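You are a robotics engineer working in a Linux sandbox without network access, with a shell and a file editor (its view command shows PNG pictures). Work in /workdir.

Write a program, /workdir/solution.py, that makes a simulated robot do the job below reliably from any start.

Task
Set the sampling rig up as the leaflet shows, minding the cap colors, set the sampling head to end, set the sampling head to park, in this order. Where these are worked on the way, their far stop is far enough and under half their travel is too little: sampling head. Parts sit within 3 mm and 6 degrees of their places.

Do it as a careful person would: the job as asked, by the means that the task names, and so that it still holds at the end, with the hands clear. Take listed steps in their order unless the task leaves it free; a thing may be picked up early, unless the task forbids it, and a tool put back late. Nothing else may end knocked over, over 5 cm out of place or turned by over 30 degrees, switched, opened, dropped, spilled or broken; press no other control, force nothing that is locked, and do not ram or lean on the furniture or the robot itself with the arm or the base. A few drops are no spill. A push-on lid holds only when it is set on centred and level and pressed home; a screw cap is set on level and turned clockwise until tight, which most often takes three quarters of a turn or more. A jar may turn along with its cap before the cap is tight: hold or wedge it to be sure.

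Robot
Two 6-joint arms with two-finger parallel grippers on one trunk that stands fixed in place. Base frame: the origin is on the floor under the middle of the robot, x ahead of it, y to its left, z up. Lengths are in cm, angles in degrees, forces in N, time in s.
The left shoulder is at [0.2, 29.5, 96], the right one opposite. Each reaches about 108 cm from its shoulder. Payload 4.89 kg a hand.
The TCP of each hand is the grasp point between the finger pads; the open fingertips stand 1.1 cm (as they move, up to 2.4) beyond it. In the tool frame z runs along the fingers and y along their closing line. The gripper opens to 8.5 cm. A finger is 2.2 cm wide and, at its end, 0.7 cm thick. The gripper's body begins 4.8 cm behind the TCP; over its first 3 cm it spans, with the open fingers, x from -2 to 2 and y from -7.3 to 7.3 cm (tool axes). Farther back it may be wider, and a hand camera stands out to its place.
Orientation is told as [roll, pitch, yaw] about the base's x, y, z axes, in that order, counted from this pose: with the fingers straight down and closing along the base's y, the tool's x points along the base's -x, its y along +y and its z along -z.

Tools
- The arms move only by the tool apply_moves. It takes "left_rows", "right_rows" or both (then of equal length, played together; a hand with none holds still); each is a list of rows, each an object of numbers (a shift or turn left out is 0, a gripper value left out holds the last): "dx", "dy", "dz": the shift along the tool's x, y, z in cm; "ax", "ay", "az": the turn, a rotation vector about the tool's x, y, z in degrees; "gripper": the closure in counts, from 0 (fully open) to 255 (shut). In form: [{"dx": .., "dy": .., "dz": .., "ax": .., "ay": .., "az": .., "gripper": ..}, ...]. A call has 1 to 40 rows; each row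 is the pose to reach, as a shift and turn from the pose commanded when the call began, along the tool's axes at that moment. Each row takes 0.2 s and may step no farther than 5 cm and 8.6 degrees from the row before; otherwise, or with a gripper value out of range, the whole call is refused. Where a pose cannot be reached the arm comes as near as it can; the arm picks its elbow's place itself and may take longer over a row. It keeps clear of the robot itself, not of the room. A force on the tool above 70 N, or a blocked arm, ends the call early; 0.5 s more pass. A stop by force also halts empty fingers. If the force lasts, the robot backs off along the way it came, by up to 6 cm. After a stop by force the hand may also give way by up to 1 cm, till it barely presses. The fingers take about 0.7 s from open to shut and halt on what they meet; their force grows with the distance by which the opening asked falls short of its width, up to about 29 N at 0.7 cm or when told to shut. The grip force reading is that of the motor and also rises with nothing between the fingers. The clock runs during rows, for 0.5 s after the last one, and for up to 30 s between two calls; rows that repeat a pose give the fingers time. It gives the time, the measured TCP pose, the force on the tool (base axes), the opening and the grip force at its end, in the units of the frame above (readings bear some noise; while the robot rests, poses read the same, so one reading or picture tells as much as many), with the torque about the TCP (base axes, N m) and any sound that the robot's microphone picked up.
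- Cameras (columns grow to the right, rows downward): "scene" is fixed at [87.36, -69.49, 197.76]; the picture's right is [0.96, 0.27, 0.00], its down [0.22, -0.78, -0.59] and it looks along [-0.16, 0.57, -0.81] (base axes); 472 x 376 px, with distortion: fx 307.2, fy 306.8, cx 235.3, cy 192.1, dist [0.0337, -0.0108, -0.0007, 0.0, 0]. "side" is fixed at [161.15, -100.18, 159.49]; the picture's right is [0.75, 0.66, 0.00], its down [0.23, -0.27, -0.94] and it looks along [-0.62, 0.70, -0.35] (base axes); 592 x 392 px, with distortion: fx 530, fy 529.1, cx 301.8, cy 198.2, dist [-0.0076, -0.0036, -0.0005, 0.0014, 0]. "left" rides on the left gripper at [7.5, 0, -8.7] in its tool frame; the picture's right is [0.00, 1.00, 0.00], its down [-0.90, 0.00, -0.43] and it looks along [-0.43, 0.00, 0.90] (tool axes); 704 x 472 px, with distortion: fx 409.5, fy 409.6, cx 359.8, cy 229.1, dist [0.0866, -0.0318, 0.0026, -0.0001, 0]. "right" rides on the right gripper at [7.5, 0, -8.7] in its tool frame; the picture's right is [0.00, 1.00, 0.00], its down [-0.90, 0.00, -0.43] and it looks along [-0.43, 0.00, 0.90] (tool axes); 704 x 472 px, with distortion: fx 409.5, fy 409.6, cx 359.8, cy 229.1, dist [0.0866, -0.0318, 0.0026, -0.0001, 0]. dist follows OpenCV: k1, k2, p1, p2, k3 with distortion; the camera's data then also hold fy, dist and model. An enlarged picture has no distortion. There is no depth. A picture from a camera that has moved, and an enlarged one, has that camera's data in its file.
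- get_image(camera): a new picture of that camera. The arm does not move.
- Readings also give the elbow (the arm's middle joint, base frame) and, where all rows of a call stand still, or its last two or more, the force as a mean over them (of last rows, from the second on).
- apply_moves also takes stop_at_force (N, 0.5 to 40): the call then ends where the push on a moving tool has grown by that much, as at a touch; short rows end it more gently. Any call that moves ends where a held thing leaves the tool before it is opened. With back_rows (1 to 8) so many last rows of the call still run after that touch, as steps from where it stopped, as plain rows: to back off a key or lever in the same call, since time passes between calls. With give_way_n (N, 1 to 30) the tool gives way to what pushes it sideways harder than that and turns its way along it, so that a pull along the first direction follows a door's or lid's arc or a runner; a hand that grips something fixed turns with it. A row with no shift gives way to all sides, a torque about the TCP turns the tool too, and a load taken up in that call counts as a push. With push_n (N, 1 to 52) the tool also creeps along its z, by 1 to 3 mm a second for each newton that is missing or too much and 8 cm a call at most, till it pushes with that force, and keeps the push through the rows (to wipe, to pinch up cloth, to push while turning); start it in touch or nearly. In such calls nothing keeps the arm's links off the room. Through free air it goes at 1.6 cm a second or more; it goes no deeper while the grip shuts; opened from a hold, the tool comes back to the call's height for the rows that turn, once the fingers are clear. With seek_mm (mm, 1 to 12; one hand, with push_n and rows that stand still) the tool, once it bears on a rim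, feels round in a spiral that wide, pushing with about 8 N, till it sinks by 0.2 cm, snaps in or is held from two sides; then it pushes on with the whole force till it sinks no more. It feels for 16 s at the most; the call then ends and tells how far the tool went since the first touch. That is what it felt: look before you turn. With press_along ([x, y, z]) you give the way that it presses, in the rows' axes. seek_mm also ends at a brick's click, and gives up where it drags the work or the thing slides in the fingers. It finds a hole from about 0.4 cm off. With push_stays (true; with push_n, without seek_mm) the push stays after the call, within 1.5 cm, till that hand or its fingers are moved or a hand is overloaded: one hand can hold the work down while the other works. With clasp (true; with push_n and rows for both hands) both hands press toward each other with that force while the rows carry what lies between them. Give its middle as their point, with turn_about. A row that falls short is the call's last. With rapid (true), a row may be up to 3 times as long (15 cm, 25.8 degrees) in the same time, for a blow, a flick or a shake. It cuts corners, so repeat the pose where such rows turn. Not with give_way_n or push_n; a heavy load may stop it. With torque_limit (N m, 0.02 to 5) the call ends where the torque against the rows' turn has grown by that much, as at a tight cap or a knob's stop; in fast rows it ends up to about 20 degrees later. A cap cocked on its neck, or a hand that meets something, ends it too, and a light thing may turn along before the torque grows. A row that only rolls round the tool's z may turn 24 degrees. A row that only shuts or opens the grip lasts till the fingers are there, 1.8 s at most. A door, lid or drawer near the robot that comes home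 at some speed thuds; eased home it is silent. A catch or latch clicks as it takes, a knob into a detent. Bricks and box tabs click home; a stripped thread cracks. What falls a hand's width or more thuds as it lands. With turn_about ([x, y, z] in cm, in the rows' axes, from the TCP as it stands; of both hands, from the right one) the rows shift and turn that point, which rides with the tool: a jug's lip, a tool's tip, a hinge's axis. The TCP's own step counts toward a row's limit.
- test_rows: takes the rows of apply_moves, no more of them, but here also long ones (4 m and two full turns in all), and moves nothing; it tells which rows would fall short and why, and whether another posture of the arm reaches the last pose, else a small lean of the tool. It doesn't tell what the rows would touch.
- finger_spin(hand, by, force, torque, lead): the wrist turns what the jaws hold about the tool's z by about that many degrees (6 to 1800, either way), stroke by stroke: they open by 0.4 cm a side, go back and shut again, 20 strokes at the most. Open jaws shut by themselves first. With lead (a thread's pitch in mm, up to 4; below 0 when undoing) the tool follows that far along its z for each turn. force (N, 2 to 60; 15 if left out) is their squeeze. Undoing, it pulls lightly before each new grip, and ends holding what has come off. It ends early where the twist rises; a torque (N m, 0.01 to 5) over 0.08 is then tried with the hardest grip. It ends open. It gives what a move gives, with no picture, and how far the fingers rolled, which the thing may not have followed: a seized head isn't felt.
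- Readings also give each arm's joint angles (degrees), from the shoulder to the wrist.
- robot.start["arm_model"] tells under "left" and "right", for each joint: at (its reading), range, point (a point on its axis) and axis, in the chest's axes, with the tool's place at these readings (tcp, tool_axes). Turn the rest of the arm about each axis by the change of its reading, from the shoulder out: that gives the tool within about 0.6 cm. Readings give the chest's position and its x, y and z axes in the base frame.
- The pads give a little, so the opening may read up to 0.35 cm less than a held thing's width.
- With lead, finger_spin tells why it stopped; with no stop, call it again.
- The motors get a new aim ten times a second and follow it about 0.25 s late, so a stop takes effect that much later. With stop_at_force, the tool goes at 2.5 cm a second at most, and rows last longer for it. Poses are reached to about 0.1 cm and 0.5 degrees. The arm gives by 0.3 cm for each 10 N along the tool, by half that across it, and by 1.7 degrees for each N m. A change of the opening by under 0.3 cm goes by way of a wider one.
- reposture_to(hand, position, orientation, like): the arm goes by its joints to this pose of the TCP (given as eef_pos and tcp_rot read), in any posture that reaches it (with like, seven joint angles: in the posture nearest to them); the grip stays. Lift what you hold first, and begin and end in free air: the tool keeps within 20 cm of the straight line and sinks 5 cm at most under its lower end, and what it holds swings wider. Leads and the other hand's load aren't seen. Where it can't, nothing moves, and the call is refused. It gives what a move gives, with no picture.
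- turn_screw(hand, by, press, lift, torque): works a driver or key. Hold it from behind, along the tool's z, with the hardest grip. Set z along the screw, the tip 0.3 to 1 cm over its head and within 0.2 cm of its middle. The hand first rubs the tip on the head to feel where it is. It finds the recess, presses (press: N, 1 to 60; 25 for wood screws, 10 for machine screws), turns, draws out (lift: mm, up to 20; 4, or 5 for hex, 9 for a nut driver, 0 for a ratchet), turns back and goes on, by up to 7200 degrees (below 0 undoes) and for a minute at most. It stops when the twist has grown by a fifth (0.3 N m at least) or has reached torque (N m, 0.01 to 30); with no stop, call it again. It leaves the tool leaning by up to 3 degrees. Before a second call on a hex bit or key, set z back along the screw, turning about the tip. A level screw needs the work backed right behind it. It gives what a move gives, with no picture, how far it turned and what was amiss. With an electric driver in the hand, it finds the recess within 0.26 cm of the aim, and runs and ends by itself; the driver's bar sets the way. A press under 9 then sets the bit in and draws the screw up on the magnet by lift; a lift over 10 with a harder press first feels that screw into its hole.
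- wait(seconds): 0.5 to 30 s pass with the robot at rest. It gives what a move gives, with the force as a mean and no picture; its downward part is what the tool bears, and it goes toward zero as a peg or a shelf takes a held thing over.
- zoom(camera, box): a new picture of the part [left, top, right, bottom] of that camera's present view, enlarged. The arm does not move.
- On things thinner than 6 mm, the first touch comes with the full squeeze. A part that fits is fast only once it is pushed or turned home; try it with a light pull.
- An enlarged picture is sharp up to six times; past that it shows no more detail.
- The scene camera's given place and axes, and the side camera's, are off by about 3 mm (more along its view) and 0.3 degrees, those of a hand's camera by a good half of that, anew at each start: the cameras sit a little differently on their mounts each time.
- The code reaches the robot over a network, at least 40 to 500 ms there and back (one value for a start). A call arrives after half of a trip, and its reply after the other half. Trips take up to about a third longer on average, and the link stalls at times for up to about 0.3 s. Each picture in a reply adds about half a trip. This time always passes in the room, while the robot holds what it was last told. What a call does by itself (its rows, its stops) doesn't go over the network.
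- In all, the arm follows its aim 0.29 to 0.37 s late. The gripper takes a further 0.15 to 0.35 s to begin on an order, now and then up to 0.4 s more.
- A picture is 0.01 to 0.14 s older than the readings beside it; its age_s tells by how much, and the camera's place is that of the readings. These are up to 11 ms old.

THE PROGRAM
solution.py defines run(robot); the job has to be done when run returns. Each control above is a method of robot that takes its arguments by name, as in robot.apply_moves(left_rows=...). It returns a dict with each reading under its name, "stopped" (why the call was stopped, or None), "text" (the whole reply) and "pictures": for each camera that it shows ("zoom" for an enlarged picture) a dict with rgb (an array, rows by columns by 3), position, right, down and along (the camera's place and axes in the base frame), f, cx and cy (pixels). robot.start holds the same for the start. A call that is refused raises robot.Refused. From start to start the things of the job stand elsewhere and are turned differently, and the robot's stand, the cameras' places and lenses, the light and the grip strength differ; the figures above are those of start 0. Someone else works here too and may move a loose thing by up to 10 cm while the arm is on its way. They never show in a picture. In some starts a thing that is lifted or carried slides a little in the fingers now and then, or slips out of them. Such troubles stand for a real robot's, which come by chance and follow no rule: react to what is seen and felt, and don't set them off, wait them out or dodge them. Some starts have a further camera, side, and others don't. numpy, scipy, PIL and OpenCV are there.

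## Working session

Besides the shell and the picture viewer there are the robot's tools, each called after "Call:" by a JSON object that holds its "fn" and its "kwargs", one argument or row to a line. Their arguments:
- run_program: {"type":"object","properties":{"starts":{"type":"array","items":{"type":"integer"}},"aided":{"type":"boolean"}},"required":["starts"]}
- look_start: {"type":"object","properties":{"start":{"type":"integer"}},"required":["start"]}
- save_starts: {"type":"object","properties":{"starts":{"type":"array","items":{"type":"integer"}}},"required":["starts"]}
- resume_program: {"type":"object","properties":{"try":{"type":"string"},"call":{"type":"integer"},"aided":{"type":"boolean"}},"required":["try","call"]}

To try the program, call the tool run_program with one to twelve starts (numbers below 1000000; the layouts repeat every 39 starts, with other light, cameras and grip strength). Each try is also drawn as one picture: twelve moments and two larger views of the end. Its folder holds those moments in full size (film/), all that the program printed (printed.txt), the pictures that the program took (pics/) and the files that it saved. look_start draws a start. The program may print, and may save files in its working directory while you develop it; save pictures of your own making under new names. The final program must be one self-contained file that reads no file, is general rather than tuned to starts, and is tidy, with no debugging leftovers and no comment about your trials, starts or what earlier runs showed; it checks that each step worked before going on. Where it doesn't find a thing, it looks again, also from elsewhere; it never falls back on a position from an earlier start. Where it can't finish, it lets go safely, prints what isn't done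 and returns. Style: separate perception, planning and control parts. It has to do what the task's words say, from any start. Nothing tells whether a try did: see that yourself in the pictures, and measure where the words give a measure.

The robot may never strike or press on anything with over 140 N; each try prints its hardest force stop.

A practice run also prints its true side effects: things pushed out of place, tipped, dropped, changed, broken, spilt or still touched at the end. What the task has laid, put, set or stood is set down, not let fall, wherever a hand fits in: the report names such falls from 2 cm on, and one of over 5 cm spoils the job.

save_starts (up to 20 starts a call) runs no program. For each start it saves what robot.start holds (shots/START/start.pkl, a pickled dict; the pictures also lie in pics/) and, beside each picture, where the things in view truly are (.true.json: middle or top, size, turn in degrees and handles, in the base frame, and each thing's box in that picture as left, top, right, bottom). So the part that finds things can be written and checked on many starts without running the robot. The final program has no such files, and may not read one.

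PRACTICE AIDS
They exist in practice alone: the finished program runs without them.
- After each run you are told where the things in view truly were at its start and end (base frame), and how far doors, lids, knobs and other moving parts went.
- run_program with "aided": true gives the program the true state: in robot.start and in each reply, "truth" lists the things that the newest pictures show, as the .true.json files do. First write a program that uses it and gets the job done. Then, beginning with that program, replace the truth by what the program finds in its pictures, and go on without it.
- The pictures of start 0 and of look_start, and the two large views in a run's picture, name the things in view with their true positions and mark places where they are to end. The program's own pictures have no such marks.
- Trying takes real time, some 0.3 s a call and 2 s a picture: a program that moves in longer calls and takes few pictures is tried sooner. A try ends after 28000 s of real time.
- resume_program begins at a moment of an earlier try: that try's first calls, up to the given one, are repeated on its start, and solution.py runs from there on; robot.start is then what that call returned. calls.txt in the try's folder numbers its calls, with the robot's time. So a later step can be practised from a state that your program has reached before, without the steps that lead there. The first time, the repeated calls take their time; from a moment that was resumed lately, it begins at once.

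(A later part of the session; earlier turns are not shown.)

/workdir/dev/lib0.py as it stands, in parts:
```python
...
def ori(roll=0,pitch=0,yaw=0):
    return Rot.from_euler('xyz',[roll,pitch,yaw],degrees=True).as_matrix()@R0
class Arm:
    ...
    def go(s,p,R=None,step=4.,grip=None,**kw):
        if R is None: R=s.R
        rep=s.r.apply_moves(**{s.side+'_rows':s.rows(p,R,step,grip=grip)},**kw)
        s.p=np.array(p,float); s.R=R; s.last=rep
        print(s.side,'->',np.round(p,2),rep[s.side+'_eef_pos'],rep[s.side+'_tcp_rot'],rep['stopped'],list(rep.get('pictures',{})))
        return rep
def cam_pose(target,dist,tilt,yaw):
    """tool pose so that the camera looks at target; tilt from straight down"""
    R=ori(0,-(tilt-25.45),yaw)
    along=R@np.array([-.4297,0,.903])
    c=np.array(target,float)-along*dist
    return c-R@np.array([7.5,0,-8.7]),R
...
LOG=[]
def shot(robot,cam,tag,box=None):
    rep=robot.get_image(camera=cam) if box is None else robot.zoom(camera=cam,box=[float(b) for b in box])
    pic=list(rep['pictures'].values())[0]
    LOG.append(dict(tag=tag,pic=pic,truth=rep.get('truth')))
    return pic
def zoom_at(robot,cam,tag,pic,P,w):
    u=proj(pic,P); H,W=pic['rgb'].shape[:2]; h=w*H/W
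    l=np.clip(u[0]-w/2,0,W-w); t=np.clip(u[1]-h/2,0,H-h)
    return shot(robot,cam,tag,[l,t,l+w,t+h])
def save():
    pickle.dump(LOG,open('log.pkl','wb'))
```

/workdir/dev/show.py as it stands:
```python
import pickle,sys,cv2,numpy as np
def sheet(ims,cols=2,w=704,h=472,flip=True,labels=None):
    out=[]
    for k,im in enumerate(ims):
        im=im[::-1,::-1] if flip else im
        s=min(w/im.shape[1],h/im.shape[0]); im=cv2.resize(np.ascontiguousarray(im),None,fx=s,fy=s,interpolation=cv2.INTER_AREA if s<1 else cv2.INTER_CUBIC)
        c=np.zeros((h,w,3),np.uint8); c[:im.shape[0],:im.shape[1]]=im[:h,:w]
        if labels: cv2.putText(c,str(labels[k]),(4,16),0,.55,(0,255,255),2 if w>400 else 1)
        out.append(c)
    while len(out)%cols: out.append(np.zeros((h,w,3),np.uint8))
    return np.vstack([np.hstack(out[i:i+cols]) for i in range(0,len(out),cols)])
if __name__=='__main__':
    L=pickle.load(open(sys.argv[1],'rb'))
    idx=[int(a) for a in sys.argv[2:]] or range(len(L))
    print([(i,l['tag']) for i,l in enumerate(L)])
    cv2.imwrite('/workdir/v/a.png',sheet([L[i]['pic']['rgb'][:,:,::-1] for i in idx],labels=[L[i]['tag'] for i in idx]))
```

Call:
{"fn": "run_program", "kwargs": {
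  "starts": [0],
  "aided": true
}}

```text
start 0: the program ran to its end; ended at 100 s after 64 calls; force stops 0; side effects: rig syringe is still touched; picture: runs/005_start0/film.png
truly, at the start (base frame, cm): sampling rig stage middle [74.5, 7.5, 99.4], turned -90.0 degrees; five-well block middle [65.7, -26.7, 92.6], turned -90.0 degrees; green-capped screening vial middle [83.6, -49.3, 93.0], turned -48.0 degrees; white-capped screening vial middle [63.8, -45.6, 93.0], turned -13.0 degrees; yellow-capped screening vial middle [75.3, -37.9, 93.6], turned -7.0 degrees; red-capped screening vial middle [74.3, -19.0, 93.6], turned 90.0 degrees; blue-capped screening vial middle [69.1, -39.5, 93.6], turned -23.0 degrees; black-capped rinse vial middle [68.8, -44.4, 93.8], turned 79.0 degrees; black-capped rinse vial middle [76.5, -45.4, 93.8], turned 158.0 degrees; cream wash cup middle [85.4, -32.7, 92.8], turned -136.0 degrees; orange waste cup middle [83.6, -23.7, 93.1], turned 39.0 degrees; sampling syringe middle [79.1, -38.3, 97.8], turned -90.0 degrees; sampling head middle [75.2, 23.7, 106.9], slid to 0.0 (shut 0.0, open 32.4)
truly, at the end (base frame, cm): sampling rig stage middle [74.5, 7.5, 99.4], turned -90.0 degrees; five-well block middle [65.7, -26.7, 92.6], turned -90.0 degrees; green-capped screening vial middle [83.6, -49.3, 93.0], turned -48.0 degrees; white-capped screening vial middle [63.8, -45.6, 93.0], turned -13.0 degrees; yellow-capped screening vial middle [75.3, -37.9, 93.6], turned -7.0 degrees; red-capped screening vial middle [74.3, -19.0, 93.6], turned 90.0 degrees; blue-capped screening vial middle [69.1, -39.5, 93.6], turned -23.0 degrees; black-capped rinse vial middle [68.8, -44.4, 93.8], turned 79.0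 degrees; black-capped rinse vial middle [76.5, -45.4, 93.8], turned 158.0 degrees; cream wash cup middle [85.4, -32.7, 92.8], turned -136.0 degrees; orange waste cup middle [83.6, -23.7, 93.1], turned 39.0 degrees; sampling syringe middle [55.0, -15.0, 112.2], turned -90.0 degrees; sampling head middle [75.2, 23.7, 106.9], slid to 0.0 (shut 0.0, open 32.4); rig parts board middle [72.5, -29.5, 96.0], turned -90.0 degrees
truly, parts that move: sampling head slides from 0 (shut) to 324 (open) mm: 0 at the start, 0 to 0 on the way, 0 at the end
0, 0.1, -0.3]
right_wrist_torque: [-0.01, 0.03, -0.02]
right_finger_gap: 2.2
right_grasp_force: 29.0
right_joint angles: [-7.7, 34.9, 0.0, 38.6, 73.5, 89.9, -8.0]
right_elbow: [30.09, -44.58, 130.91]
right joints allow a turn about the tool's z of: [180.0, -160.0]
chest position: [0.02, 0.02, 96.02]
chest axes: [[1.0, 0.0, -0.0001], [0.0, 1.0, 0.0], [0.0001, 0.0, 1.0]]
right -> [ 55 -15 118] [55.06, -15.05, 118.21] [0.1, 0.0, 0.2] None []
[{'name': 'sampling rig stage', 'centre': [74.5, 7.5, 99.4], 'size': [46.0, 20.0, 17.5], 'yaw': -90.0, 'tilt': 0, 'foot_top_z': [90.7, 108.2]}, {'name': 'five-well block', 'centre': [65.7, -26.7, 92.6], 'size': [15.0, 4.0, 2.6], 'yaw': -90.0, 'tilt': 0, 'foot_top_z': [91.3, 93.9]}, {'name': 'green-capped screening vial', 'centre': [83.6, -49.3, 93.0], 'size': [1.5, 1.5, 4.7], 'yaw': -48.0, 'tilt': 0, 'foot_top_z': [90.7, 95.4]}, {'name': 'white-capped screening vial', 'centre': [63.8, -45.6, 93.0], 'size': [1.5, 1.5, 4.7], 'yaw': -13.0, 'tilt': 0, 'foot_top_z': [90.7, 95.4]}, {'name': 'yellow-capped screening vial', 'centre': [75.3, -37.9, 93.6], 'size': [1.5, 1.5, 4.7], 'yaw': -7.0, 'tilt': 0, 'foot_top_z': [91.3, 96.0]}, {'name': 'red-capped screening vial', 'centre': [74.3, -19.0, 93.6], 'size':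 [1.5, 1.5, 4.7], 'yaw': 90.0, 'tilt': 0, 'foot_top_z': [91.3, 96.0]}, {'name': 'blue-capped screening vial', 'centre': [69.1, -39.5, 93.6], 'size': [1.5, 1.5, 4.7], 'yaw': -23.0, 'tilt': 0, 'foot_top_z': [91.3, 96.0]}, {'name': 'black-capped rinse vial', 'centre': [68.8, -44.4, 93.8], 'size': [2.8, 2.8, 6.2], 'yaw': 79.0, 'tilt': 0, 'foot_top_z': [90.7, 96.9]}, {'name': 'black-capped rinse vial', 'centre': [76.5, -45.4, 93.8], 'size': [2.8, 2.8, 6.2], 'yaw': 158.0, 'tilt': 0, 'foot_top_z': [90.7, 96.9]}, {'name': 'cream wash cup', 'centre': [85.4, -32.7, 92.8], 'size': [3.2, 3.2, 4.2], 'yaw': -136.0, 'tilt': 0, 'foot_top_z': [90.7, 94.9]}, {'name': 'orange waste cup', 'centre': [83.6, -23.7, 93.1], 'size': [3.2, 3.2, 4.2], 'yaw': 39.0, 'tilt': 18, 'foot_top_z': [90.5, 95.8]}, {'name': 'sampling syringe', 'centre': [55.0, -15.0, 112.2], 'size': [2.2, 2.2, 12.7], 'yaw': -90.0, 'tilt': 0, 'foot_top_z': [105.8, 118.5]}, {'name': 'sampling head', 'centre': [75.2, 23.7, 106.9], 'handles': [[82.5, 23.7, 110.8]], 'moves': 'slides', 'axis': [0.0, -1.0, 0.0], 'now': 0.0, 'shut_open': [0.0, 32.4]}, {'name': 'rig parts board', 'centre': [72.5, -29.5, 96.0], 'size': [23.0, 20.0, 10.6], 'yaw': -90.0, 'tilt': 0, 'foot_top_z': [90.7, 101.3]}]
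```

```bash
cd /workdir; grep -v "^left_\|^chest" runs/005_start0/printed.txt | cut -c1-170 | head -120 | grep -v "^right ->.*50 -15 112" | awk '!/^   err/ || NR<45'; python3 dev/show.py runs/005_start0/log.pkl 5 7 9 11 12 13
```

```text
right -> [ 60 -30 115] [60.06, -29.99, 114.8] [0.0, 0.1, 0.0] None []
   err [ 0.06  0.01 -0.2 ] [0.  0.1 0. ] 2.7 [0.4, -0.1, -0.2]
   err [ 0.05  0.01 -0.21] [0. 0. 0.] 3.9 [1.1, 0.7, -0.6]
   err [ 0.05  0.   -0.21] [0. 0. 0.] 5.4 [-1.1, 0.1, 0.1]
   cam [ 7.53  0.07 -8.74] [-42.99  -0.02  90.29] [ -0.04 100.     0.01]
right -> [ 65 -10 112] [64.97, -10.01, 111.95] [0.1, -19.7, 29.9] None []
   err [-0.03 -0.01 -0.05] [-0.07  0.31 -0.07] 8.0 [-0.5, 0.7, 0.6]
   err [-0.04 -0.04 -0.02] [ 0.06  0.27 -0.13] 9.2 [0.7, 1.0, 0.5]
   err [-0.04 -0.04 -0.02] [ 0.06  0.27 -0.13] 10.8 [-0.3, 0.3, -1.3]
   cam [ 7.53  0.06 -8.7 ] [-43.03   0.04  90.27] [  0.05 100.    -0.02]
right -> [ 55 -40 115] [54.99, -40.04, 115.03] [10.2, 0.2, -60.1] None []
   err [-0.01 -0.04  0.03] [ 0.27 -0.07 -0.1 ] 14.6 [0.1, -0.7, 0.7]
   err [ 0.01 -0.02  0.03] [0.09 0.05 0.  ] 15.8 [0.0, 0.7, -0.6]
   err [ 0.01 -0.02  0.03] [0.09 0.05 0.  ] 17.3 [0.0, 0.9, 0.1]
   cam [ 7.59 -0.02 -8.75] [-43.07   0.02  90.25] [  0.03 100.    -0.  ]
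right -> [ 60 -30 115] [59.94, -29.91, 114.95] [-0.1, 0.1, 0.2] None []
   err [-0.06  0.09 -0.05] [-0.1  0.1  0.2] 20.4 [0.4, -0.8, 1.0]
   err [-0.07  0.05 -0.04] [-0.   0.1  0.1] 21.6 [0.0, -0.4, -0.2]
   err [-0.07  0.05 -0.04] [-0.   0.1  0.1] 23.1 [-0.5, -0.4, -0.2]
   cam [ 7.52  0.06 -8.72] [-42.97  -0.07  90.3 ] [ -0.   100.     0.07]
right -> [ 60.1 -30.  115. ] [60.05, -30.02, 114.96] [0.0, 0.1, 0.1] None []
   err [-0.05 -0.02 -0.04] [-0.   0.1  0.1] 24.8 [0.0, 0.3, 0.3]
right -> [ 60.2 -30.  115. ] [60.15, -29.98, 114.96] [0.0, 0.1, 0.1] None []
   err [-0.05  0.02 -0.04] [-0.   0.1  0.1] 25.9 [0.8, 0.5, 0.0]
right -> [ 60.2  -29.95 115.  ] [60.15, -29.99, 114.96] [0.0, 0.1, 0.1] None []
   err [-0.05 -0.04 -0.04] [-0.   0.1  0.1] 27.1 [-0.1, -0.9, 0.9]
right -> [ 60.2  -29.95 114.9 ] [60.22, -29.85, 114.84] [0.0, 0.1, 0.1] None []
   err [ 0.02  0.1  -0.06] [-0.   0.1  0.1] 28.3 [-0.5, 0.1, -0.1]
right -> [ 59.9  -29.95 114.9 ] [59.92, -29.94, 114.86] [0.0, 0.1, 0.1] None []
   err [ 0.02  0.01 -0.04] [-0.   0.1  0.1] 29.5 [-0.1, 0.1, 0.6]
right -> [ 59.9  -29.95 115.9 ] [59.84, -29.96, 115.97] [0.0, 0.0, 0.1] None []
   err [-0.06 -0.01  0.07] [0.  0.  0.1] 30.7 [-0.3, -0.3, 0.3]
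right -> [ 59.9  -27.95 115.9 ] [59.96, -27.94, 115.95] [-0.1, 0.1, 0.1] None []
   err [0.06 0.01 0.05] [-0.1  0.1  0.1] 31.9 [-0.5, -0.3, -0.4]
left -> [ 48.    14.08 130.94] [47.99, 14.06, 130.99] [0.4, -49.6, -90.2] None []
   err [0.04 0.08 0.05] [-0.1  0.1  0.1] 46.5 [-0.4, -0.4, 0.1]
2.18
right -> [ 50. -15. 112.] [50.04, -14.92, 112.05] [0.1, 0.1, 90.1] None []
   err [0.05 0.08 0.05] [-0.1  0.1  0.1] 51.0 [1.1, 0.6, 0.4]
grip 255 (0.02, 49.2) 0.02 23.3
right -> [ 50. -15. 112.] [50.04, -14.92, 112.05] [0.1, 0.1, 90.1] None []
   err [0.04 0.08 0.05] [-0.1  0.1  0.1] 54.3 [-0.7, 0.0, 0.4]
grip 230 (0.77, 52.5) 0.77 0.0
right -> [ 50. -15. 112.] [50.04, -14.92, 112.05] [0.1, 0.1, 90.1] None []
grip 210 (1.49, 55.6) 1.49 0.1
right -> [ 50. -15. 112.] [50.04, -14.92, 112.05] [0.1, 0.1, 90.1] None []
grip 170 (2.8, 58.9) 2.8 0.1
right -> [ 50. -15. 112.] [50.04, -14.92, 112.05] [0.1, 0.1, 90.1] None []
grip 150 (3.49, 62.3) 3.49 0.1
right -> [ 50. -15. 112.] [50.04, -14.92, 112.05] [0.1, 0.1, 90.1] None []
grip 128 (4.29, 65.7) 4.29 0.1
right -> [ 50. -15. 112.] [50.04, -14.92, 112.05] [0.1, 0.1, 90.1] None []
grip 100 (5.21, 69.0) 5.21 0.1
right -> [ 50. -15. 112.] [50.04, -14.92, 112.05] [0.1, 0.1, 90.1] None []
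grip 50 (6.86, 72.3) 6.86 0.1
right -> [ 50. -15. 112.] [50.04, -14.92, 112.05] [0.1, 0.1, 90.1] None []
grip 0 (8.47, 75.8) 8.47 0.1
right -> [ 50. -15. 112.] [50.05, -14.92, 112.05] [0.1, 0.1, 90.1] None []
grip 150 (3.51, 79.9) 3.51 0.0
right -> [ 79.1 -38.3 112. ] [79.25, -38.34, 112.01] [0.2, 0.1, 0.2] None []
right -> [ 79.1 -38.3 103.8] [79.19, -38.17, 103.87] [0.1, 0.0, 0.2] None []
right -> [ 79.1 -38.3 103.8] [79.19, -38.19, 103.89] [0.1, 0.0, 0.2] None []
t: 92.4
right_eef_pos: [79.19, -38.19, 103.89]
right_tcp_rot: [0.1, 0.0, 0.2]
right_wrist_force: [0.1, -0.8, 0.8]
right_mean force: [-0.15, -0.56, 0.44]
right_wrist_torque: [-0.01, -0.01, 0.0]
right_finger_gap: 2.2
right_grasp_force: 29.3
right_joint angles: [-7.6, 32.8, 0.0, 62.5, 95.3, 89.9, -7.8]
right_elbow: [28.88, -44.24, 131.52]
right joints allow a turn about the tool's z of: [180.0, -160.0]
right -> [ 79.1 -38.3 117.8] [79.06, -38.32, 117.74] [0.1, 0.0, 0.2] None []
t: 95.8
right_eef_pos: [79.06, -38.32, 117.74]
right_tcp_rot: [0.1, 0.0, 0.2]
right_wrist_force: [0.0, 0.1, -0.3]
right_wrist_torque: [-0.01, 0.03, -0.02]
right_finger_gap: 2.2
right_grasp_force: 29.0
right_joint angles: [-7.7, 34.9, 0.0, 38.6, 73.5, 89.9, -8.0]
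right_elbow: [30.09, -44.58, 130.91]
right joints allow a turn about the tool's z of: [180.0, -160.0]
right -> [ 55 -15 118] [55.06, -15.05, 118.21] [0.1, 0.0, 0.2] None []
[{'name': 'sampling rig stage', 'centre': [74.5, 7.5, 99.4], 'size': [46.0, 20.0, 17.5], 'yaw': -90.0, 'tilt': 0, 'foot_top_z': [90.7, 108.2]}, {'name': 'five-well block'
[(0, 't'), (1, 't'), (2, 't'), (3, 't'), (4, 'side'), (5, 'sidez'), (6, 'front_open'), (7, 'front_openz'), (8, 'front_part'), (9, 'front_partz'), (10, 'held'), (11, 'held2'), (12, 'syr'), (13, 'syrz')]
```

View /workdir/v/a.png

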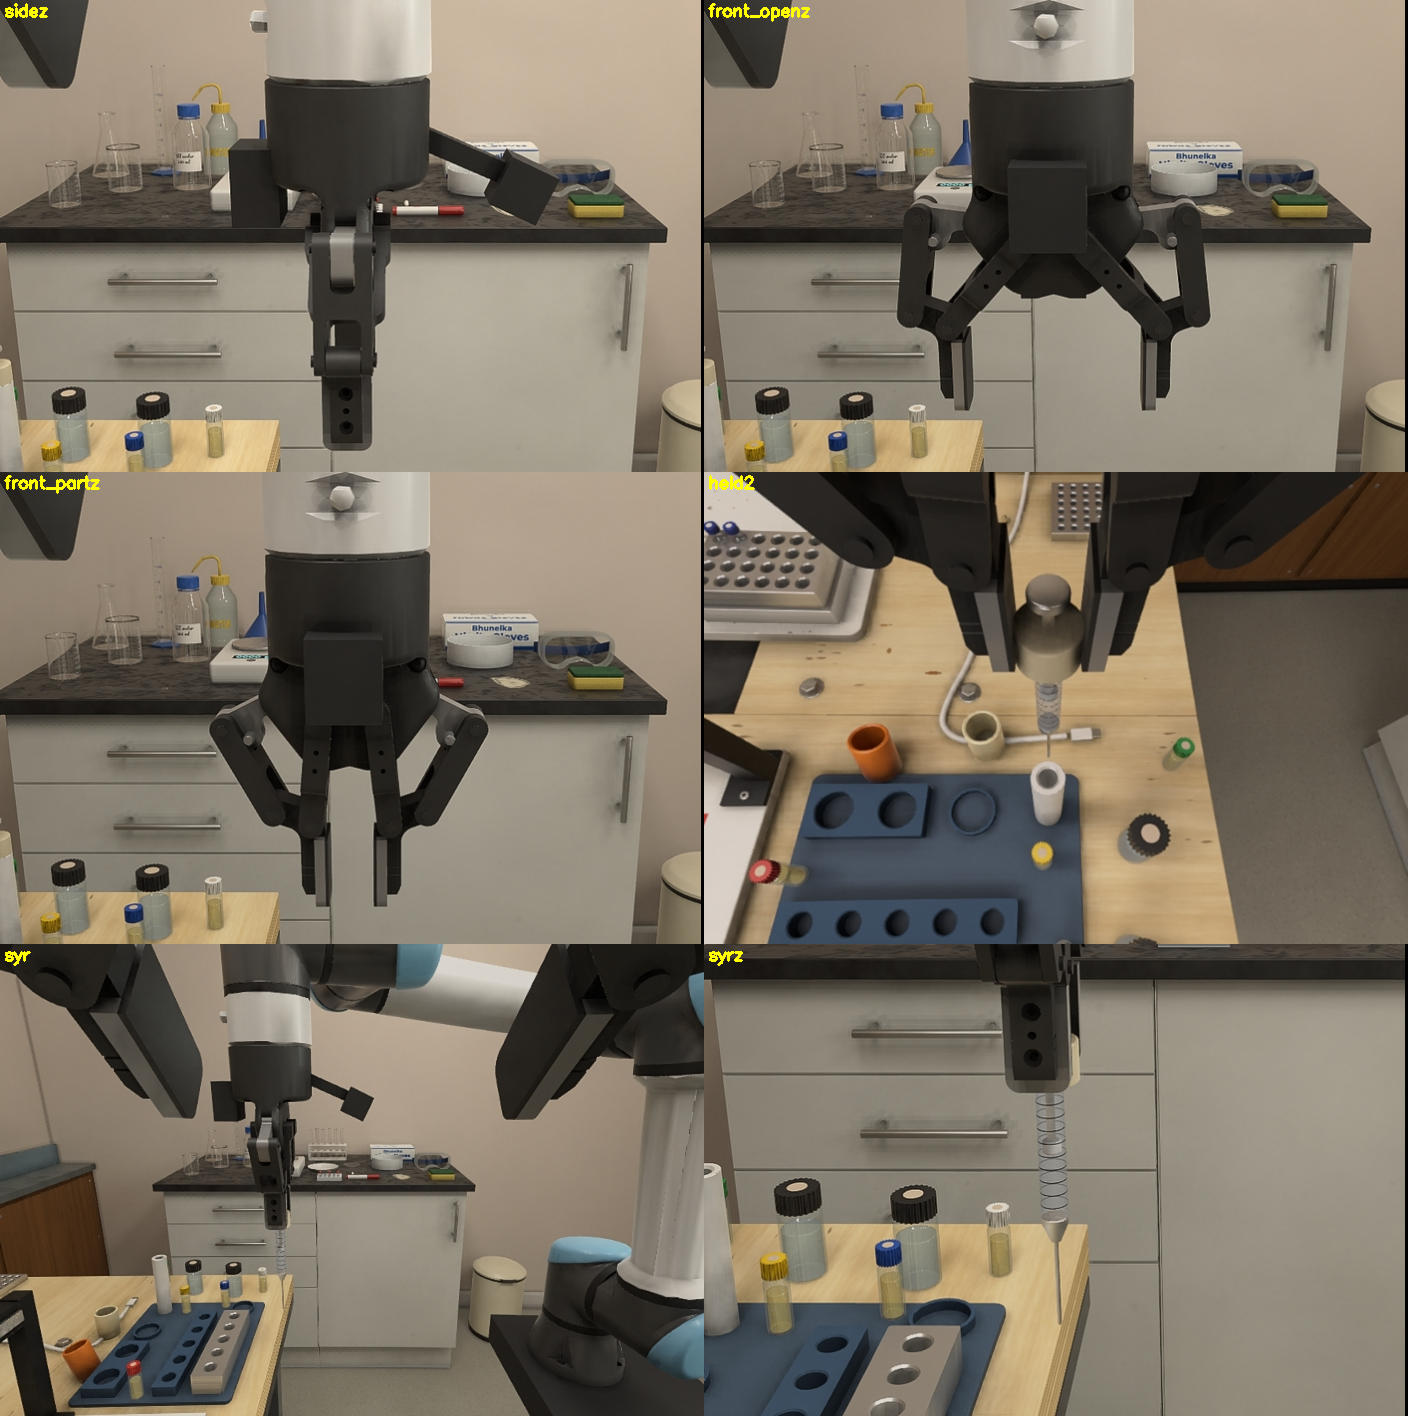

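```bash
cd /workdir; cat > dev/rect.py <<'E'
import pickle,numpy as np,cv2
def proj(pic,P):
    d=np.asarray(P,float)-pic['position']; z=d@pic['along']; x=d@pic['right']/z; y=d@pic['down']/z
    if 'dist' in pic:
        k1,k2,p1,p2,k3=pic['dist']; r=x*x+y*y; g=1+k1*r+k2*r*r+k3*r**3
        x,y=x*g+2*p1*x*y+p2*(r+2*x*x),y*g+p1*(r+2*y*y)+2*p2*x*y
    return np.stack([pic['f']*x+pic['cx'],pic.get('fy',pic['f'])*y+pic['cy']],-1)
def rect(pic,o,u,v,ur,vr,S=30,gamma=1,grid=1):
    a=np.arange(ur[0],ur[1],1/S); b=np.arange(vr[0],vr[1],1/S)
    P=np.array(o,float)+a[None,:,None]*np.array(u)+b[:,None,None]*np.array(v)
    m=proj(pic,P).astype('f4'); im=cv2.remap(pic['rgb'][:,:,::-1].copy(),m[...,0],m[...,1],cv2.INTER_CUBIC)
    im=(255*(im/255.)**gamma).astype('u1'); g=im.copy()
    for k in np.arange(np.ceil(ur[0]),ur[1],grid):
        x=int(round((k-ur[0])*S)); cv2.line(g,(x,0),(x,9999),(0,255,0) if k%5 else (0,0,255)); cv2.putText(im,'%g'%k,(x+2,12),0,.4,(255,0,255)); cv2.putText(g,'%g'%k,(x+2,12),0,.4,(255,0,255))
    for k in np.arange(np.ceil(vr[0]),vr[1],grid):
        y=int(round((k-vr[0])*S)); cv2.line(g,(0,y),(9999,y),(0,255,0) if k%5 else (0,0,255)); cv2.putText(im,'%g'%k,(2,y-2),0,.4,(255,0,255)); cv2.putText(g,'%g'%k,(2,y-2),0,.4,(255,0,255))
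    return cv2.addWeighted(im,.7,g,.3,0)
def stack(rows):
    R=[]
    for r in rows:
        h=max(i.shape[0] for i in r); R.append(np.hstack([cv2.copyMakeBorder(i,0,h-i.shape[0],0,4,0) for i in r]))
    w=max(i.shape[1] for i in R); return np.vstack([cv2.copyMakeBorder(i,0,4,0,w-i.shape[1],0) for i in R])
E
python3 - <<'E'
import sys; sys.path.insert(0,'/workdir/dev')
from rect import *
L=pickle.load(open('/workdir/runs/005_start0/log.pkl','rb'))
f=lambda i,ur,vr,S=30: rect(L[i]['pic'],L[i]['state']['right_eef_pos'],[-1,0,0],[0,0,-1],ur,vr,S,.55)
cv2.imwrite('/workdir/v/a.png',stack([[f(5,(-7,11),(-18,3)),f(7,(-9,9),(-18,3)),f(9,(-9,9),(-18,3))],[f(13,(-3,3),(-2,13),55),f(12,(-16,22),(-36,4),20)]]))
E
```

```text
(no output)
```

View /workdir/v/a.png

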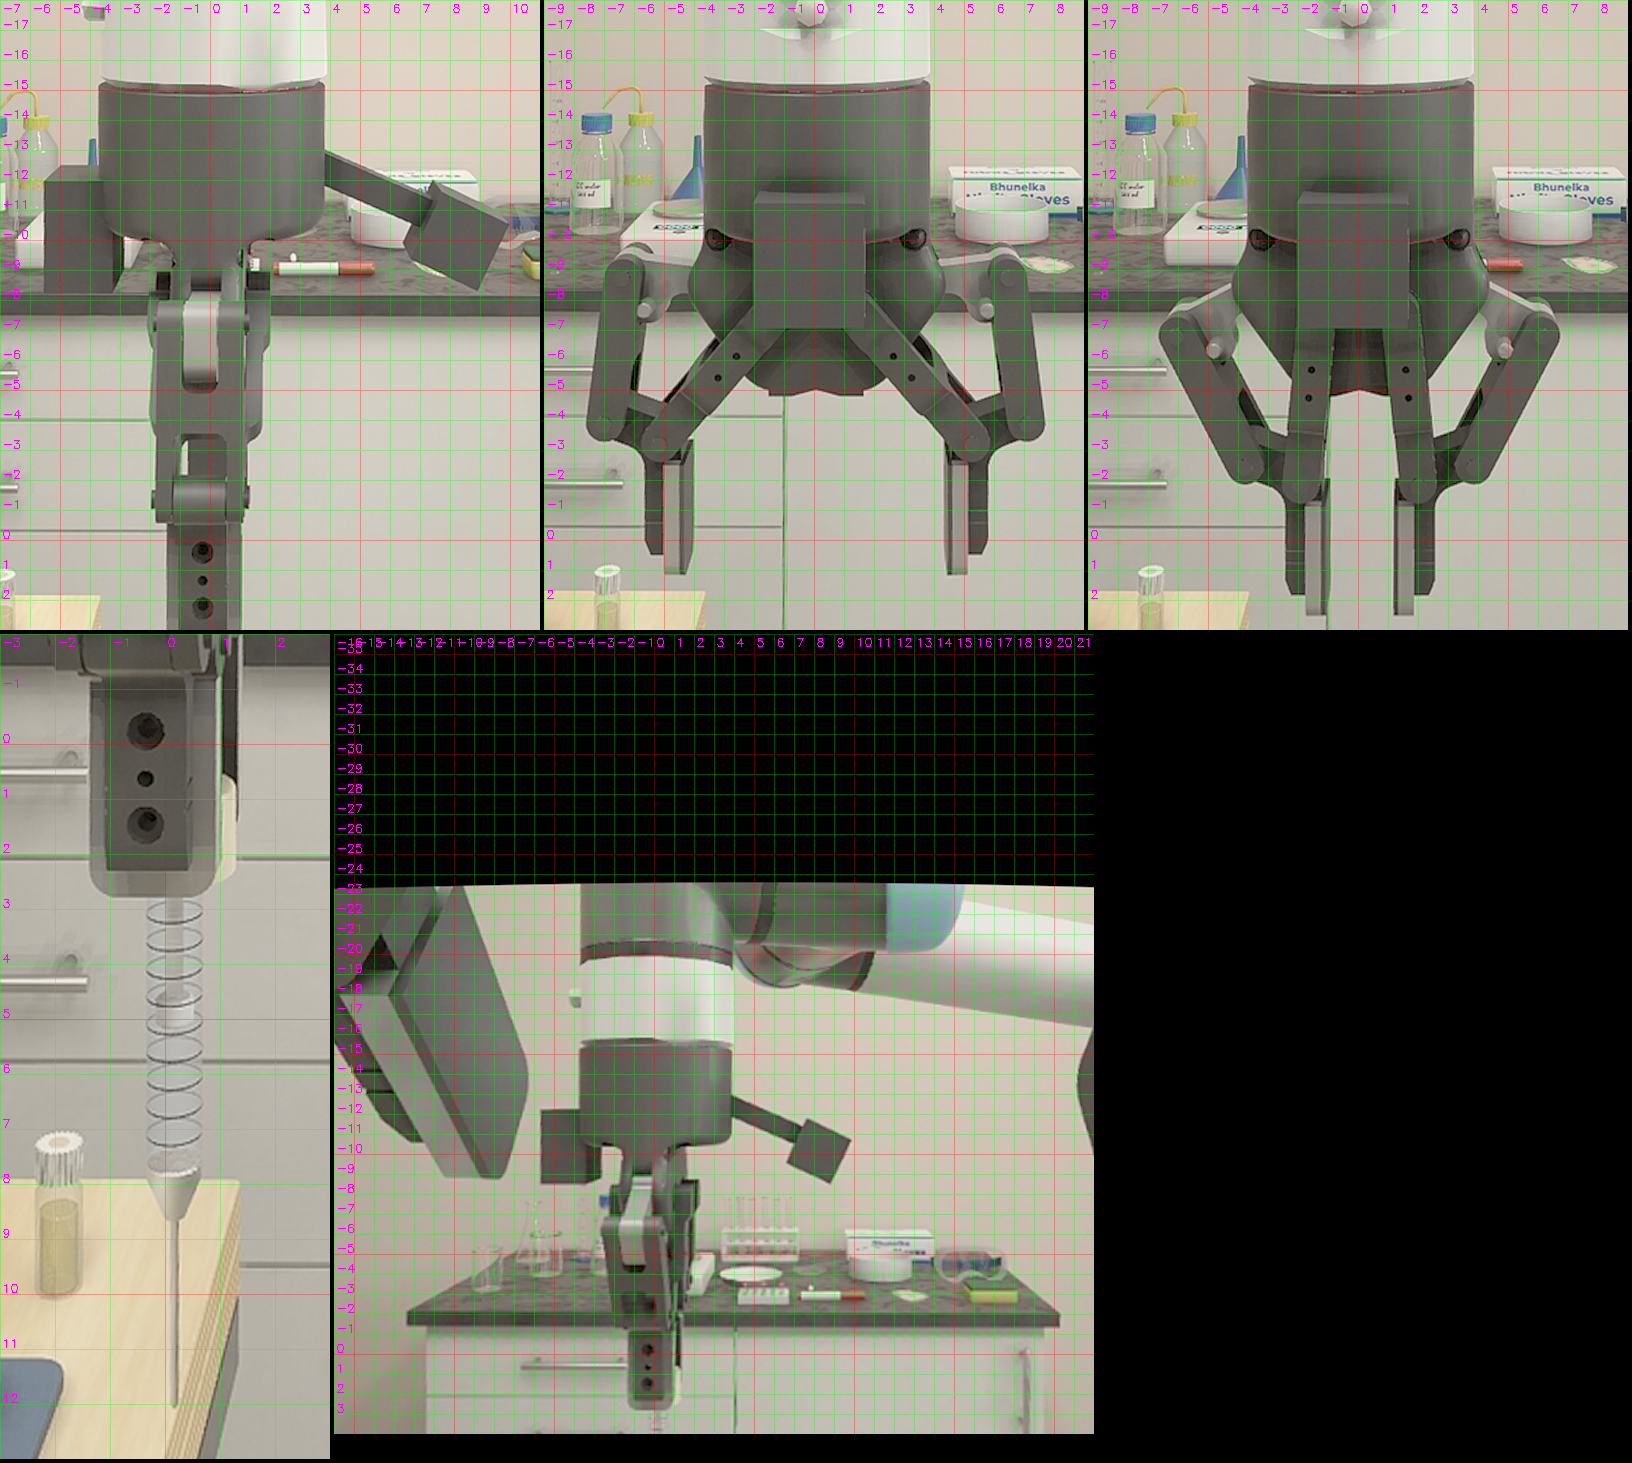

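```bash
cd /workdir; python3 - <<'E'
import sys; sys.path.insert(0,'/workdir/dev')
from rect import *
L=pickle.load(open('/workdir/runs/004_start0/log.pkl','rb'))
c=np.array([74.5,7.5,0])
top=lambda i,z,ur,vr,S,c=c,g=.7: rect(L[i]['pic'],c+[0,0,z],[0,-1,0],[-1,0,0],ur,vr,S,g)
t=np.array([72.5,-29.5,0])
cv2.imwrite('/workdir/v/a.png',stack([[top(4,91.7,(-25,25),(-12,12),28)],[top(1,108.4,(-22,-10),(-7,7),40,g=.45),top(10,91.3,(-13,13),(-11,9),32,t)]]))
E
```

```text
(no output)
```

View /workdir/v/a.png

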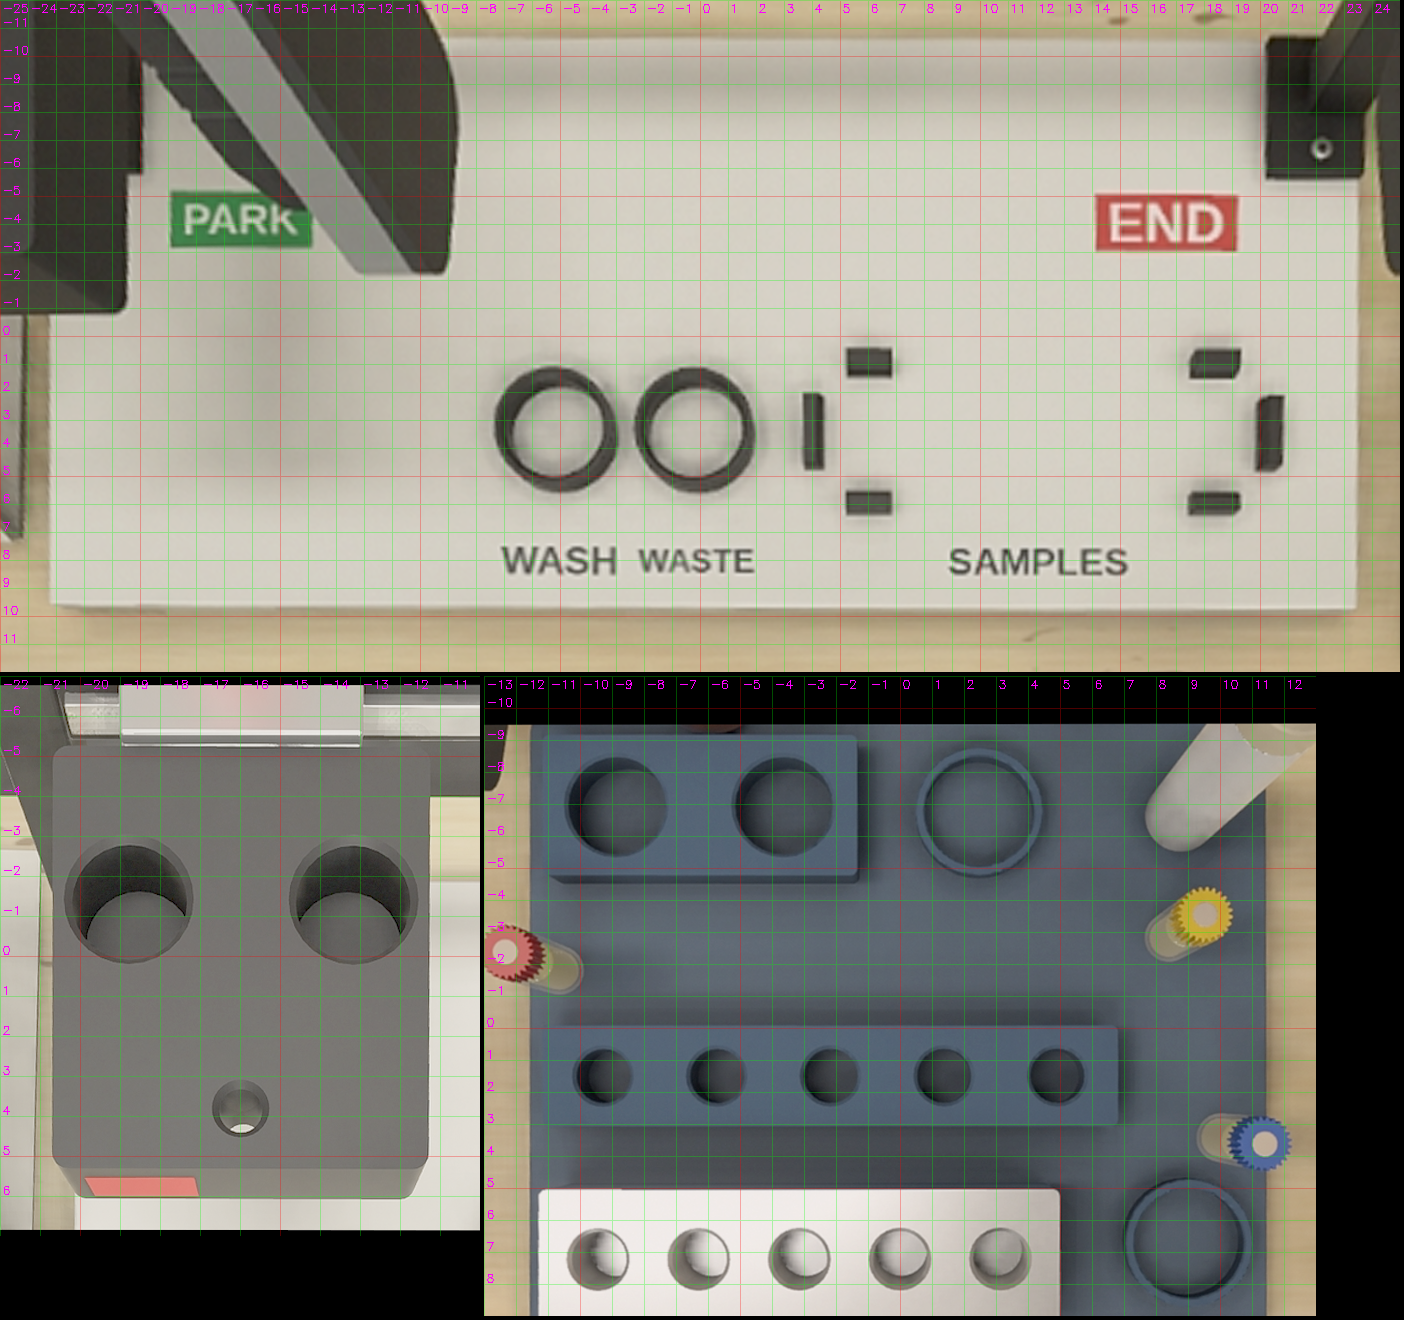

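```bash
cd /workdir; cat dev/lib0.py > solution.py; cat >> solution.py <<'E'
def run(robot):
    np.set_printoptions(precision=2,suppress=True)
    L=Arm(robot,'left'); Rr=Arm(robot,'right')
    st=[x for x in robot.start['truth'] if 'stage' in x['name']][0]
    cx,cy,_=st['centre']
    c=np.array([cx,cy,0])
    Rr.go([40,-50,125],ori())
    def view(A,tag,target,dist,tilt,yaw,zs=()):
        A.go(*cam_pose(target,dist,tilt,yaw)); p=shot(robot,A.side,tag); LOG[-1]['state']=A.last; LOG[-1]['cmd']=(A.p,A.R)
        for P,w in zs: zoom_at(robot,A.side,tag+'z',p,P,w); LOG[-1]['state']=A.last
    view(L,'leaf1',c+[-2,46,105],52,50,0)
    view(L,'leaf2',c+[-2,46,105],56,50,40)
    view(L,'head1',c+[0,16,108],30,22,0,[(c+[0,16,108],260)])
    view(L,'head2',c+[2,16,108],30,55,25,[(c+[2,16,108],260)])
    view(L,'head3',c+[2,14,108],36,55,75,[(c+[2,16,108],260)])
    for yaw,tilt in ((75,25),(30,50),(0,20),(0,55),(-40,40),(-90,25),(-150,10)):
        view(L,'stage',c+[-2,-6,92],46,tilt,yaw,[(c+[-3,-7,92],300)])
    view(L,'stage',c+[-2,-6,92],46,25,0)
    for d in ([0,0,0],[.1,0,0],[.1,0,0],[0,.05,0],[0,0,-.1],[-.3,0,0],[0,0,1],[0,2,0]):
        L.go(L.p+d); shot(robot,'left','small',[202,130,502,330]); LOG[-1]['state']=L.last; LOG[-1]['cmd']=(L.p,L.R)
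    save()
E
```

```text
(no output)
```

Call:
{"fn": "run_program", "kwargs": {
  "starts": [17,22],
  "aided": true
}}

```text
start 17: the program ran to its end; ended at 44 s after 53 calls; force stops 0; side effects: none; picture: runs/006_start17/film.png
truly, at the start (base frame, cm): sampling rig stage middle [59.5, 22.5, 99.4], turned -90.0 degrees; five-well block middle [50.7, -11.7, 92.6], turned -90.0 degrees; green-capped screening vial middle [47.1, -28.8, 93.0], turned 176.0 degrees; white-capped screening vial middle [54.9, -24.2, 93.6], turned -16.0 degrees; yellow-capped screening vial middle [45.5, -7.0, 93.0], turned -151.0 degrees; red-capped screening vial middle [64.4, -33.0, 93.0], turned -103.0 degrees; blue-capped screening vial middle [69.9, -24.5, 91.4], turned -88.0 degrees; black-capped rinse vial middle [45.7, 7.6, 93.8], turned 113.0 degrees; black-capped rinse vial middle [70.7, -14.1, 93.8], turned -28.0 degrees; cream wash cup middle [55.1, -32.2, 92.8], turned -1.0 degrees; orange waste cup middle [70.6, -31.7, 92.8], turned 49.0 degrees; sampling syringe middle [64.1, -23.3, 97.8], turned -90.0 degrees; sampling head middle [60.2, 38.7, 106.9], slid to 0.0 (shut 0.0, open 32.4)
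truly, at the end (base frame, cm): sampling rig stage middle [59.5, 22.5, 99.4], turned -90.0 degrees; five-well block middle [50.7, -11.7, 92.6], turned -90.0 degrees; green-capped screening vial middle [47.1, -28.8, 93.0], turned 176.0 degrees; white-capped screening vial middle [54.9, -24.2, 93.6], turned -16.0 degrees; yellow-capped screening vial middle [45.5, -7.0, 93.0], turned -151.0 degrees; red-capped screening vial middle [64.4, -33.0, 93.0], turned -103.0 degrees; blue-capped screening vial middle [69.9, -24.5, 91.4], turned -88.0 degrees; black-capped rinse vial middle [45.7, 7.6, 93.8], turned 113.0 degrees; black-capped rinse vial middle [70.7, -14.1, 93.8], turned -28.0 degrees; cream wash cup middle [55.1, -32.2, 92.8], turned -1.0 degrees; orange waste cup middle [70.6, -31.7, 92.8], turned 49.0 degrees; sampling syringe middle [64.1, -23.3, 97.8], turned -90.0 degrees; sampling head middle [60.2, 38.7, 106.9], slid to 0.0 (shut 0.0, open 32.4)
truly, parts that move: sampling head slides from 0 (shut) to 324 (open) mm: 0 at the start, 0 to 0 on the way, 0 at the end
right -> [ 40 -50 125] [40.06, -49.95, 125.08] [0.2, 0.0, 0.0] None []
left -> [ 28.1   68.5  133.63] [27.98, 68.48, 133.7] [0.0, -24.5, -0.3] None []
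left -> [ 32.63  47.63 136.2 ] [32.58, 47.67, 136.25] [0.1, -24.5, 39.8] None []
left -> [ 55.23  38.5  126.68] [55.2, 38.47, 126.61] [0.0, 3.4, -0.2] None []
left -> [ 49.03  32.69 121.34] [49.0, 32.72, 121.33] [0.0, -29.7, 25.2] None []
left -> [ 56.67  18.46 124.78] [56.57, 18.47, 124.83] [0.0, -29.4, 74.8] None []
left -> [ 54.39   4.9  124.93] [54.39, 4.98, 125.0] [-0.1, 0.4, 74.9] None []
left -> [ 36.02   4.1  116.77] [36.04, 4.15, 116.83] [-0.2, -24.8, 30.3] None []
left -> [ 48.41  16.5  125.85] [48.37, 16.51, 125.83] [-0.1, 5.4, -0.1] None []
left -> [ 30.63  16.5  114.52] [30.63, 16.61, 114.38] [0.0, -29.5, 0.1] None []
left -> [ 42.09  29.43 120.7 ] [42.06, 29.39, 120.73] [-0.3, -14.9, -40.0] None []
left -> [ 57.5   28.51 124.93] [57.44, 28.47, 124.93] [-0.2, 0.6, -90.2] None []
left -> [ 60.16  18.04 126.92] [60.09, 18.06, 126.96] [-0.1, 15.3, -149.9] None []
left -> [ 45.49  16.5  124.93] [45.48, 16.45, 124.91] [-0.1, 0.4, 0.0] None []
left -> [ 45.49  16.5  124.93] [45.47, 16.49, 124.9] [0.0, 0.4, 0.0] None []
left -> [ 45.59  16.5  124.93] [45.61, 16.5, 125.0] [0.0, 0.4, 0.0] None []
left -> [ 45.69  16.5  124.93] [45.61, 16.5, 125.0] [0.0, 0.4, 0.0] None []
left -> [ 45.69  16.55 124.93] [45.67, 16.58, 124.99] [0.0, 0.4, 0.0] None []
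left -> [ 45.69  16.55 124.83] [45.68, 16.54, 124.83] [0.0, 0.4, 0.0] None []
left -> [ 45.39  16.55 124.83] [45.37, 16.51, 124.83] [0.0, 0.4, 0.0] None []
left -> [ 45.39  16.55 125.83] [45.37, 16.5, 125.85] [0.0, 0.4, 0.0] None []
left -> [ 45.39  18.55 125.83] [45.37, 18.48, 125.83] [-0.1, 0.4, 0.0] None []

start 22: the program ran to its end; ended at 51 s after 53 calls; force stops 0; side effects: none; picture: runs/006_start22/film.png
truly, at the start (base frame, cm): sampling rig stage middle [54.5, 17.5, 99.4], turned -90.0 degrees; five-well block middle [45.7, -16.7, 92.6], turned -90.0 degrees; green-capped screening vial middle [58.9, -19.4, 93.6], turned -176.0 degrees; white-capped screening vial middle [65.3, -8.4, 91.4], turned 90.0 degrees; yellow-capped screening vial middle [55.9, -19.9, 93.6], turned -38.0 degrees; red-capped screening vial middle [41.7, 5.2, 93.0], turned 53.0 degrees; blue-capped screening vial middle [51.3, -39.3, 93.0], turned -167.0 degrees; black-capped rinse vial middle [54.6, -29.6, 94.4], turned -96.0 degrees; black-capped rinse vial middle [46.0, -37.0, 93.8], turned -44.0 degrees; cream wash cup middle [45.9, -28.4, 93.4], turned -90.0 degrees; orange waste cup middle [57.0, -36.2, 92.8], turned -55.0 degrees; sampling syringe middle [59.1, -28.3, 97.8], turned -90.0 degrees; sampling head middle [55.2, 33.7, 106.9], slid to 0.0 (shut 0.0, open 32.4)
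truly, at the end (base frame, cm): sampling rig stage middle [56.3, 20.5, 99.4], turned -98.0 degrees; five-well block middle [45.7, -16.7, 92.6], turned -90.0 degrees; green-capped screening vial middle [58.9, -19.4, 93.6], turned -176.0 degrees; white-capped screening vial middle [65.3, -8.4, 91.4], turned 90.0 degrees; yellow-capped screening vial middle [55.9, -19.9, 93.6], turned -38.0 degrees; red-capped screening vial middle [41.7, 5.2, 93.0], turned 53.0 degrees; blue-capped screening vial middle [51.3, -39.3, 93.0], turned -167.0 degrees; black-capped rinse vial middle [54.6, -29.6, 94.4], turned -96.0 degrees; black-capped rinse vial middle [46.0, -37.0, 93.8], turned -44.0 degrees; cream wash cup middle [45.9, -28.4, 93.4], turned -90.0 degrees; orange waste cup middle [57.0, -36.2, 92.8], turned -55.0 degrees; sampling syringe middle [59.1, -28.3, 97.8], turned -90.0 degrees; sampling head middle [59.2, 36.5, 106.9], slid to -0.0 (shut 0.0, open 32.4)
truly, parts that move: sampling head slides from 0 (shut) to 324 (open) mm: 0 at the start, 0 to 0.4 on the way, -0 at the end
right -> [ 40 -50 125] [39.96, -50.03, 124.96] [0.3, 0.0, 0.0] None []
left -> [ 23.1   63.5  133.63] [23.21, 63.54, 133.38] [-0.3, -24.6, 0.2] None []
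left -> [ 27.63  42.63 136.2 ] [25.36, 54.42, 134.56] [0.0, -24.8, 17.9] None []
left -> [ 50.23  33.5  126.68] [34.55, 44.77, 130.46] [2.7, -8.9, -6.1] stopped in row 6 (left hand): the arm was blocked (upper arm on something outside); the commanded pose is now the measured one []
left -> [ 44.03  27.69 121.34] [31.19, 41.68, 126.18] [1.0, -30.0, 9.3] None []
left -> [ 51.67  13.46 124.78] [34.99, 25.89, 129.47] [0.6, -30.6, 59.8] None []
left -> [ 49.39  -0.1  124.93] [29.2, 13.45, 129.17] [0.5, -1.0, 59.9] None []
left -> [ 31.02  -0.9  116.77] [22.77, 14.76, 126.32] [-1.8, -9.3, 44.0] None []
left -> [ 43.41  11.5  125.85] [30.94, 28.29, 129.81] [-6.5, 12.7, 17.7] stopped in row 6 (left hand): the arm was blocked (upper arm on something outside); the commanded pose is now the measured one []
left -> [ 25.63  11.5  114.52] [20.43, 24.14, 124.58] [-6.8, -7.7, 20.1] None []
left -> [ 37.09  24.43 120.7 ] [25.89, 35.83, 124.5] [-14.5, -2.7, -7.9] stopped in row 6 (left hand): the arm was blocked (upper arm on something outside); the commanded pose is now the measured one []
left -> [ 52.5   23.51 124.93] [26.1, 35.96, 124.53] [-14.4, -2.8, -9.0] stopped in row 2 (left hand): the arm was blocked (upper arm on something outside); the commanded pose is now the measured one []
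left -> [ 55.16  13.04 126.92] [27.18, 36.05, 124.77] [-13.1, -2.9, -16.1] stopped in row 3 (left hand): the arm was blocked (upper arm on something outside); the commanded pose is now the measured one []
left -> [ 40.49  11.5  124.93] [38.53, 27.09, 128.46] [2.7, 22.8, 136.0] None []
left -> [ 40.49  11.5  124.93] [38.53, 27.1, 128.45] [2.6, 22.8, 135.9] None []
left -> [ 40.59  11.5  124.93] [38.47, 27.17, 128.45] [2.6, 22.9, 135.9] None []
left -> [ 40.69  11.5  124.93] [38.47, 27.17, 128.45] [2.6, 22.8, 135.9] None []
left -> [ 40.69  11.55 124.93] [38.47, 27.17, 128.45] [2.6, 22.8, 135.9] None []
left -> [ 40.69  11.55 124.83] [38.4, 27.24, 128.35] [2.6, 22.9, 135.9] None []
left -> [ 40.39  11.55 124.83] [38.63, 27.02, 128.46] [2.6, 22.8, 135.9] None []
left -> [ 40.39  11.55 125.83] [38.34, 27.3, 129.45] [2.6, 22.8, 135.9] None []
left -> [ 40.39  13.55 125.83] [36.82, 25.85, 129.5] [2.6, 22.9, 136.0] None []
```

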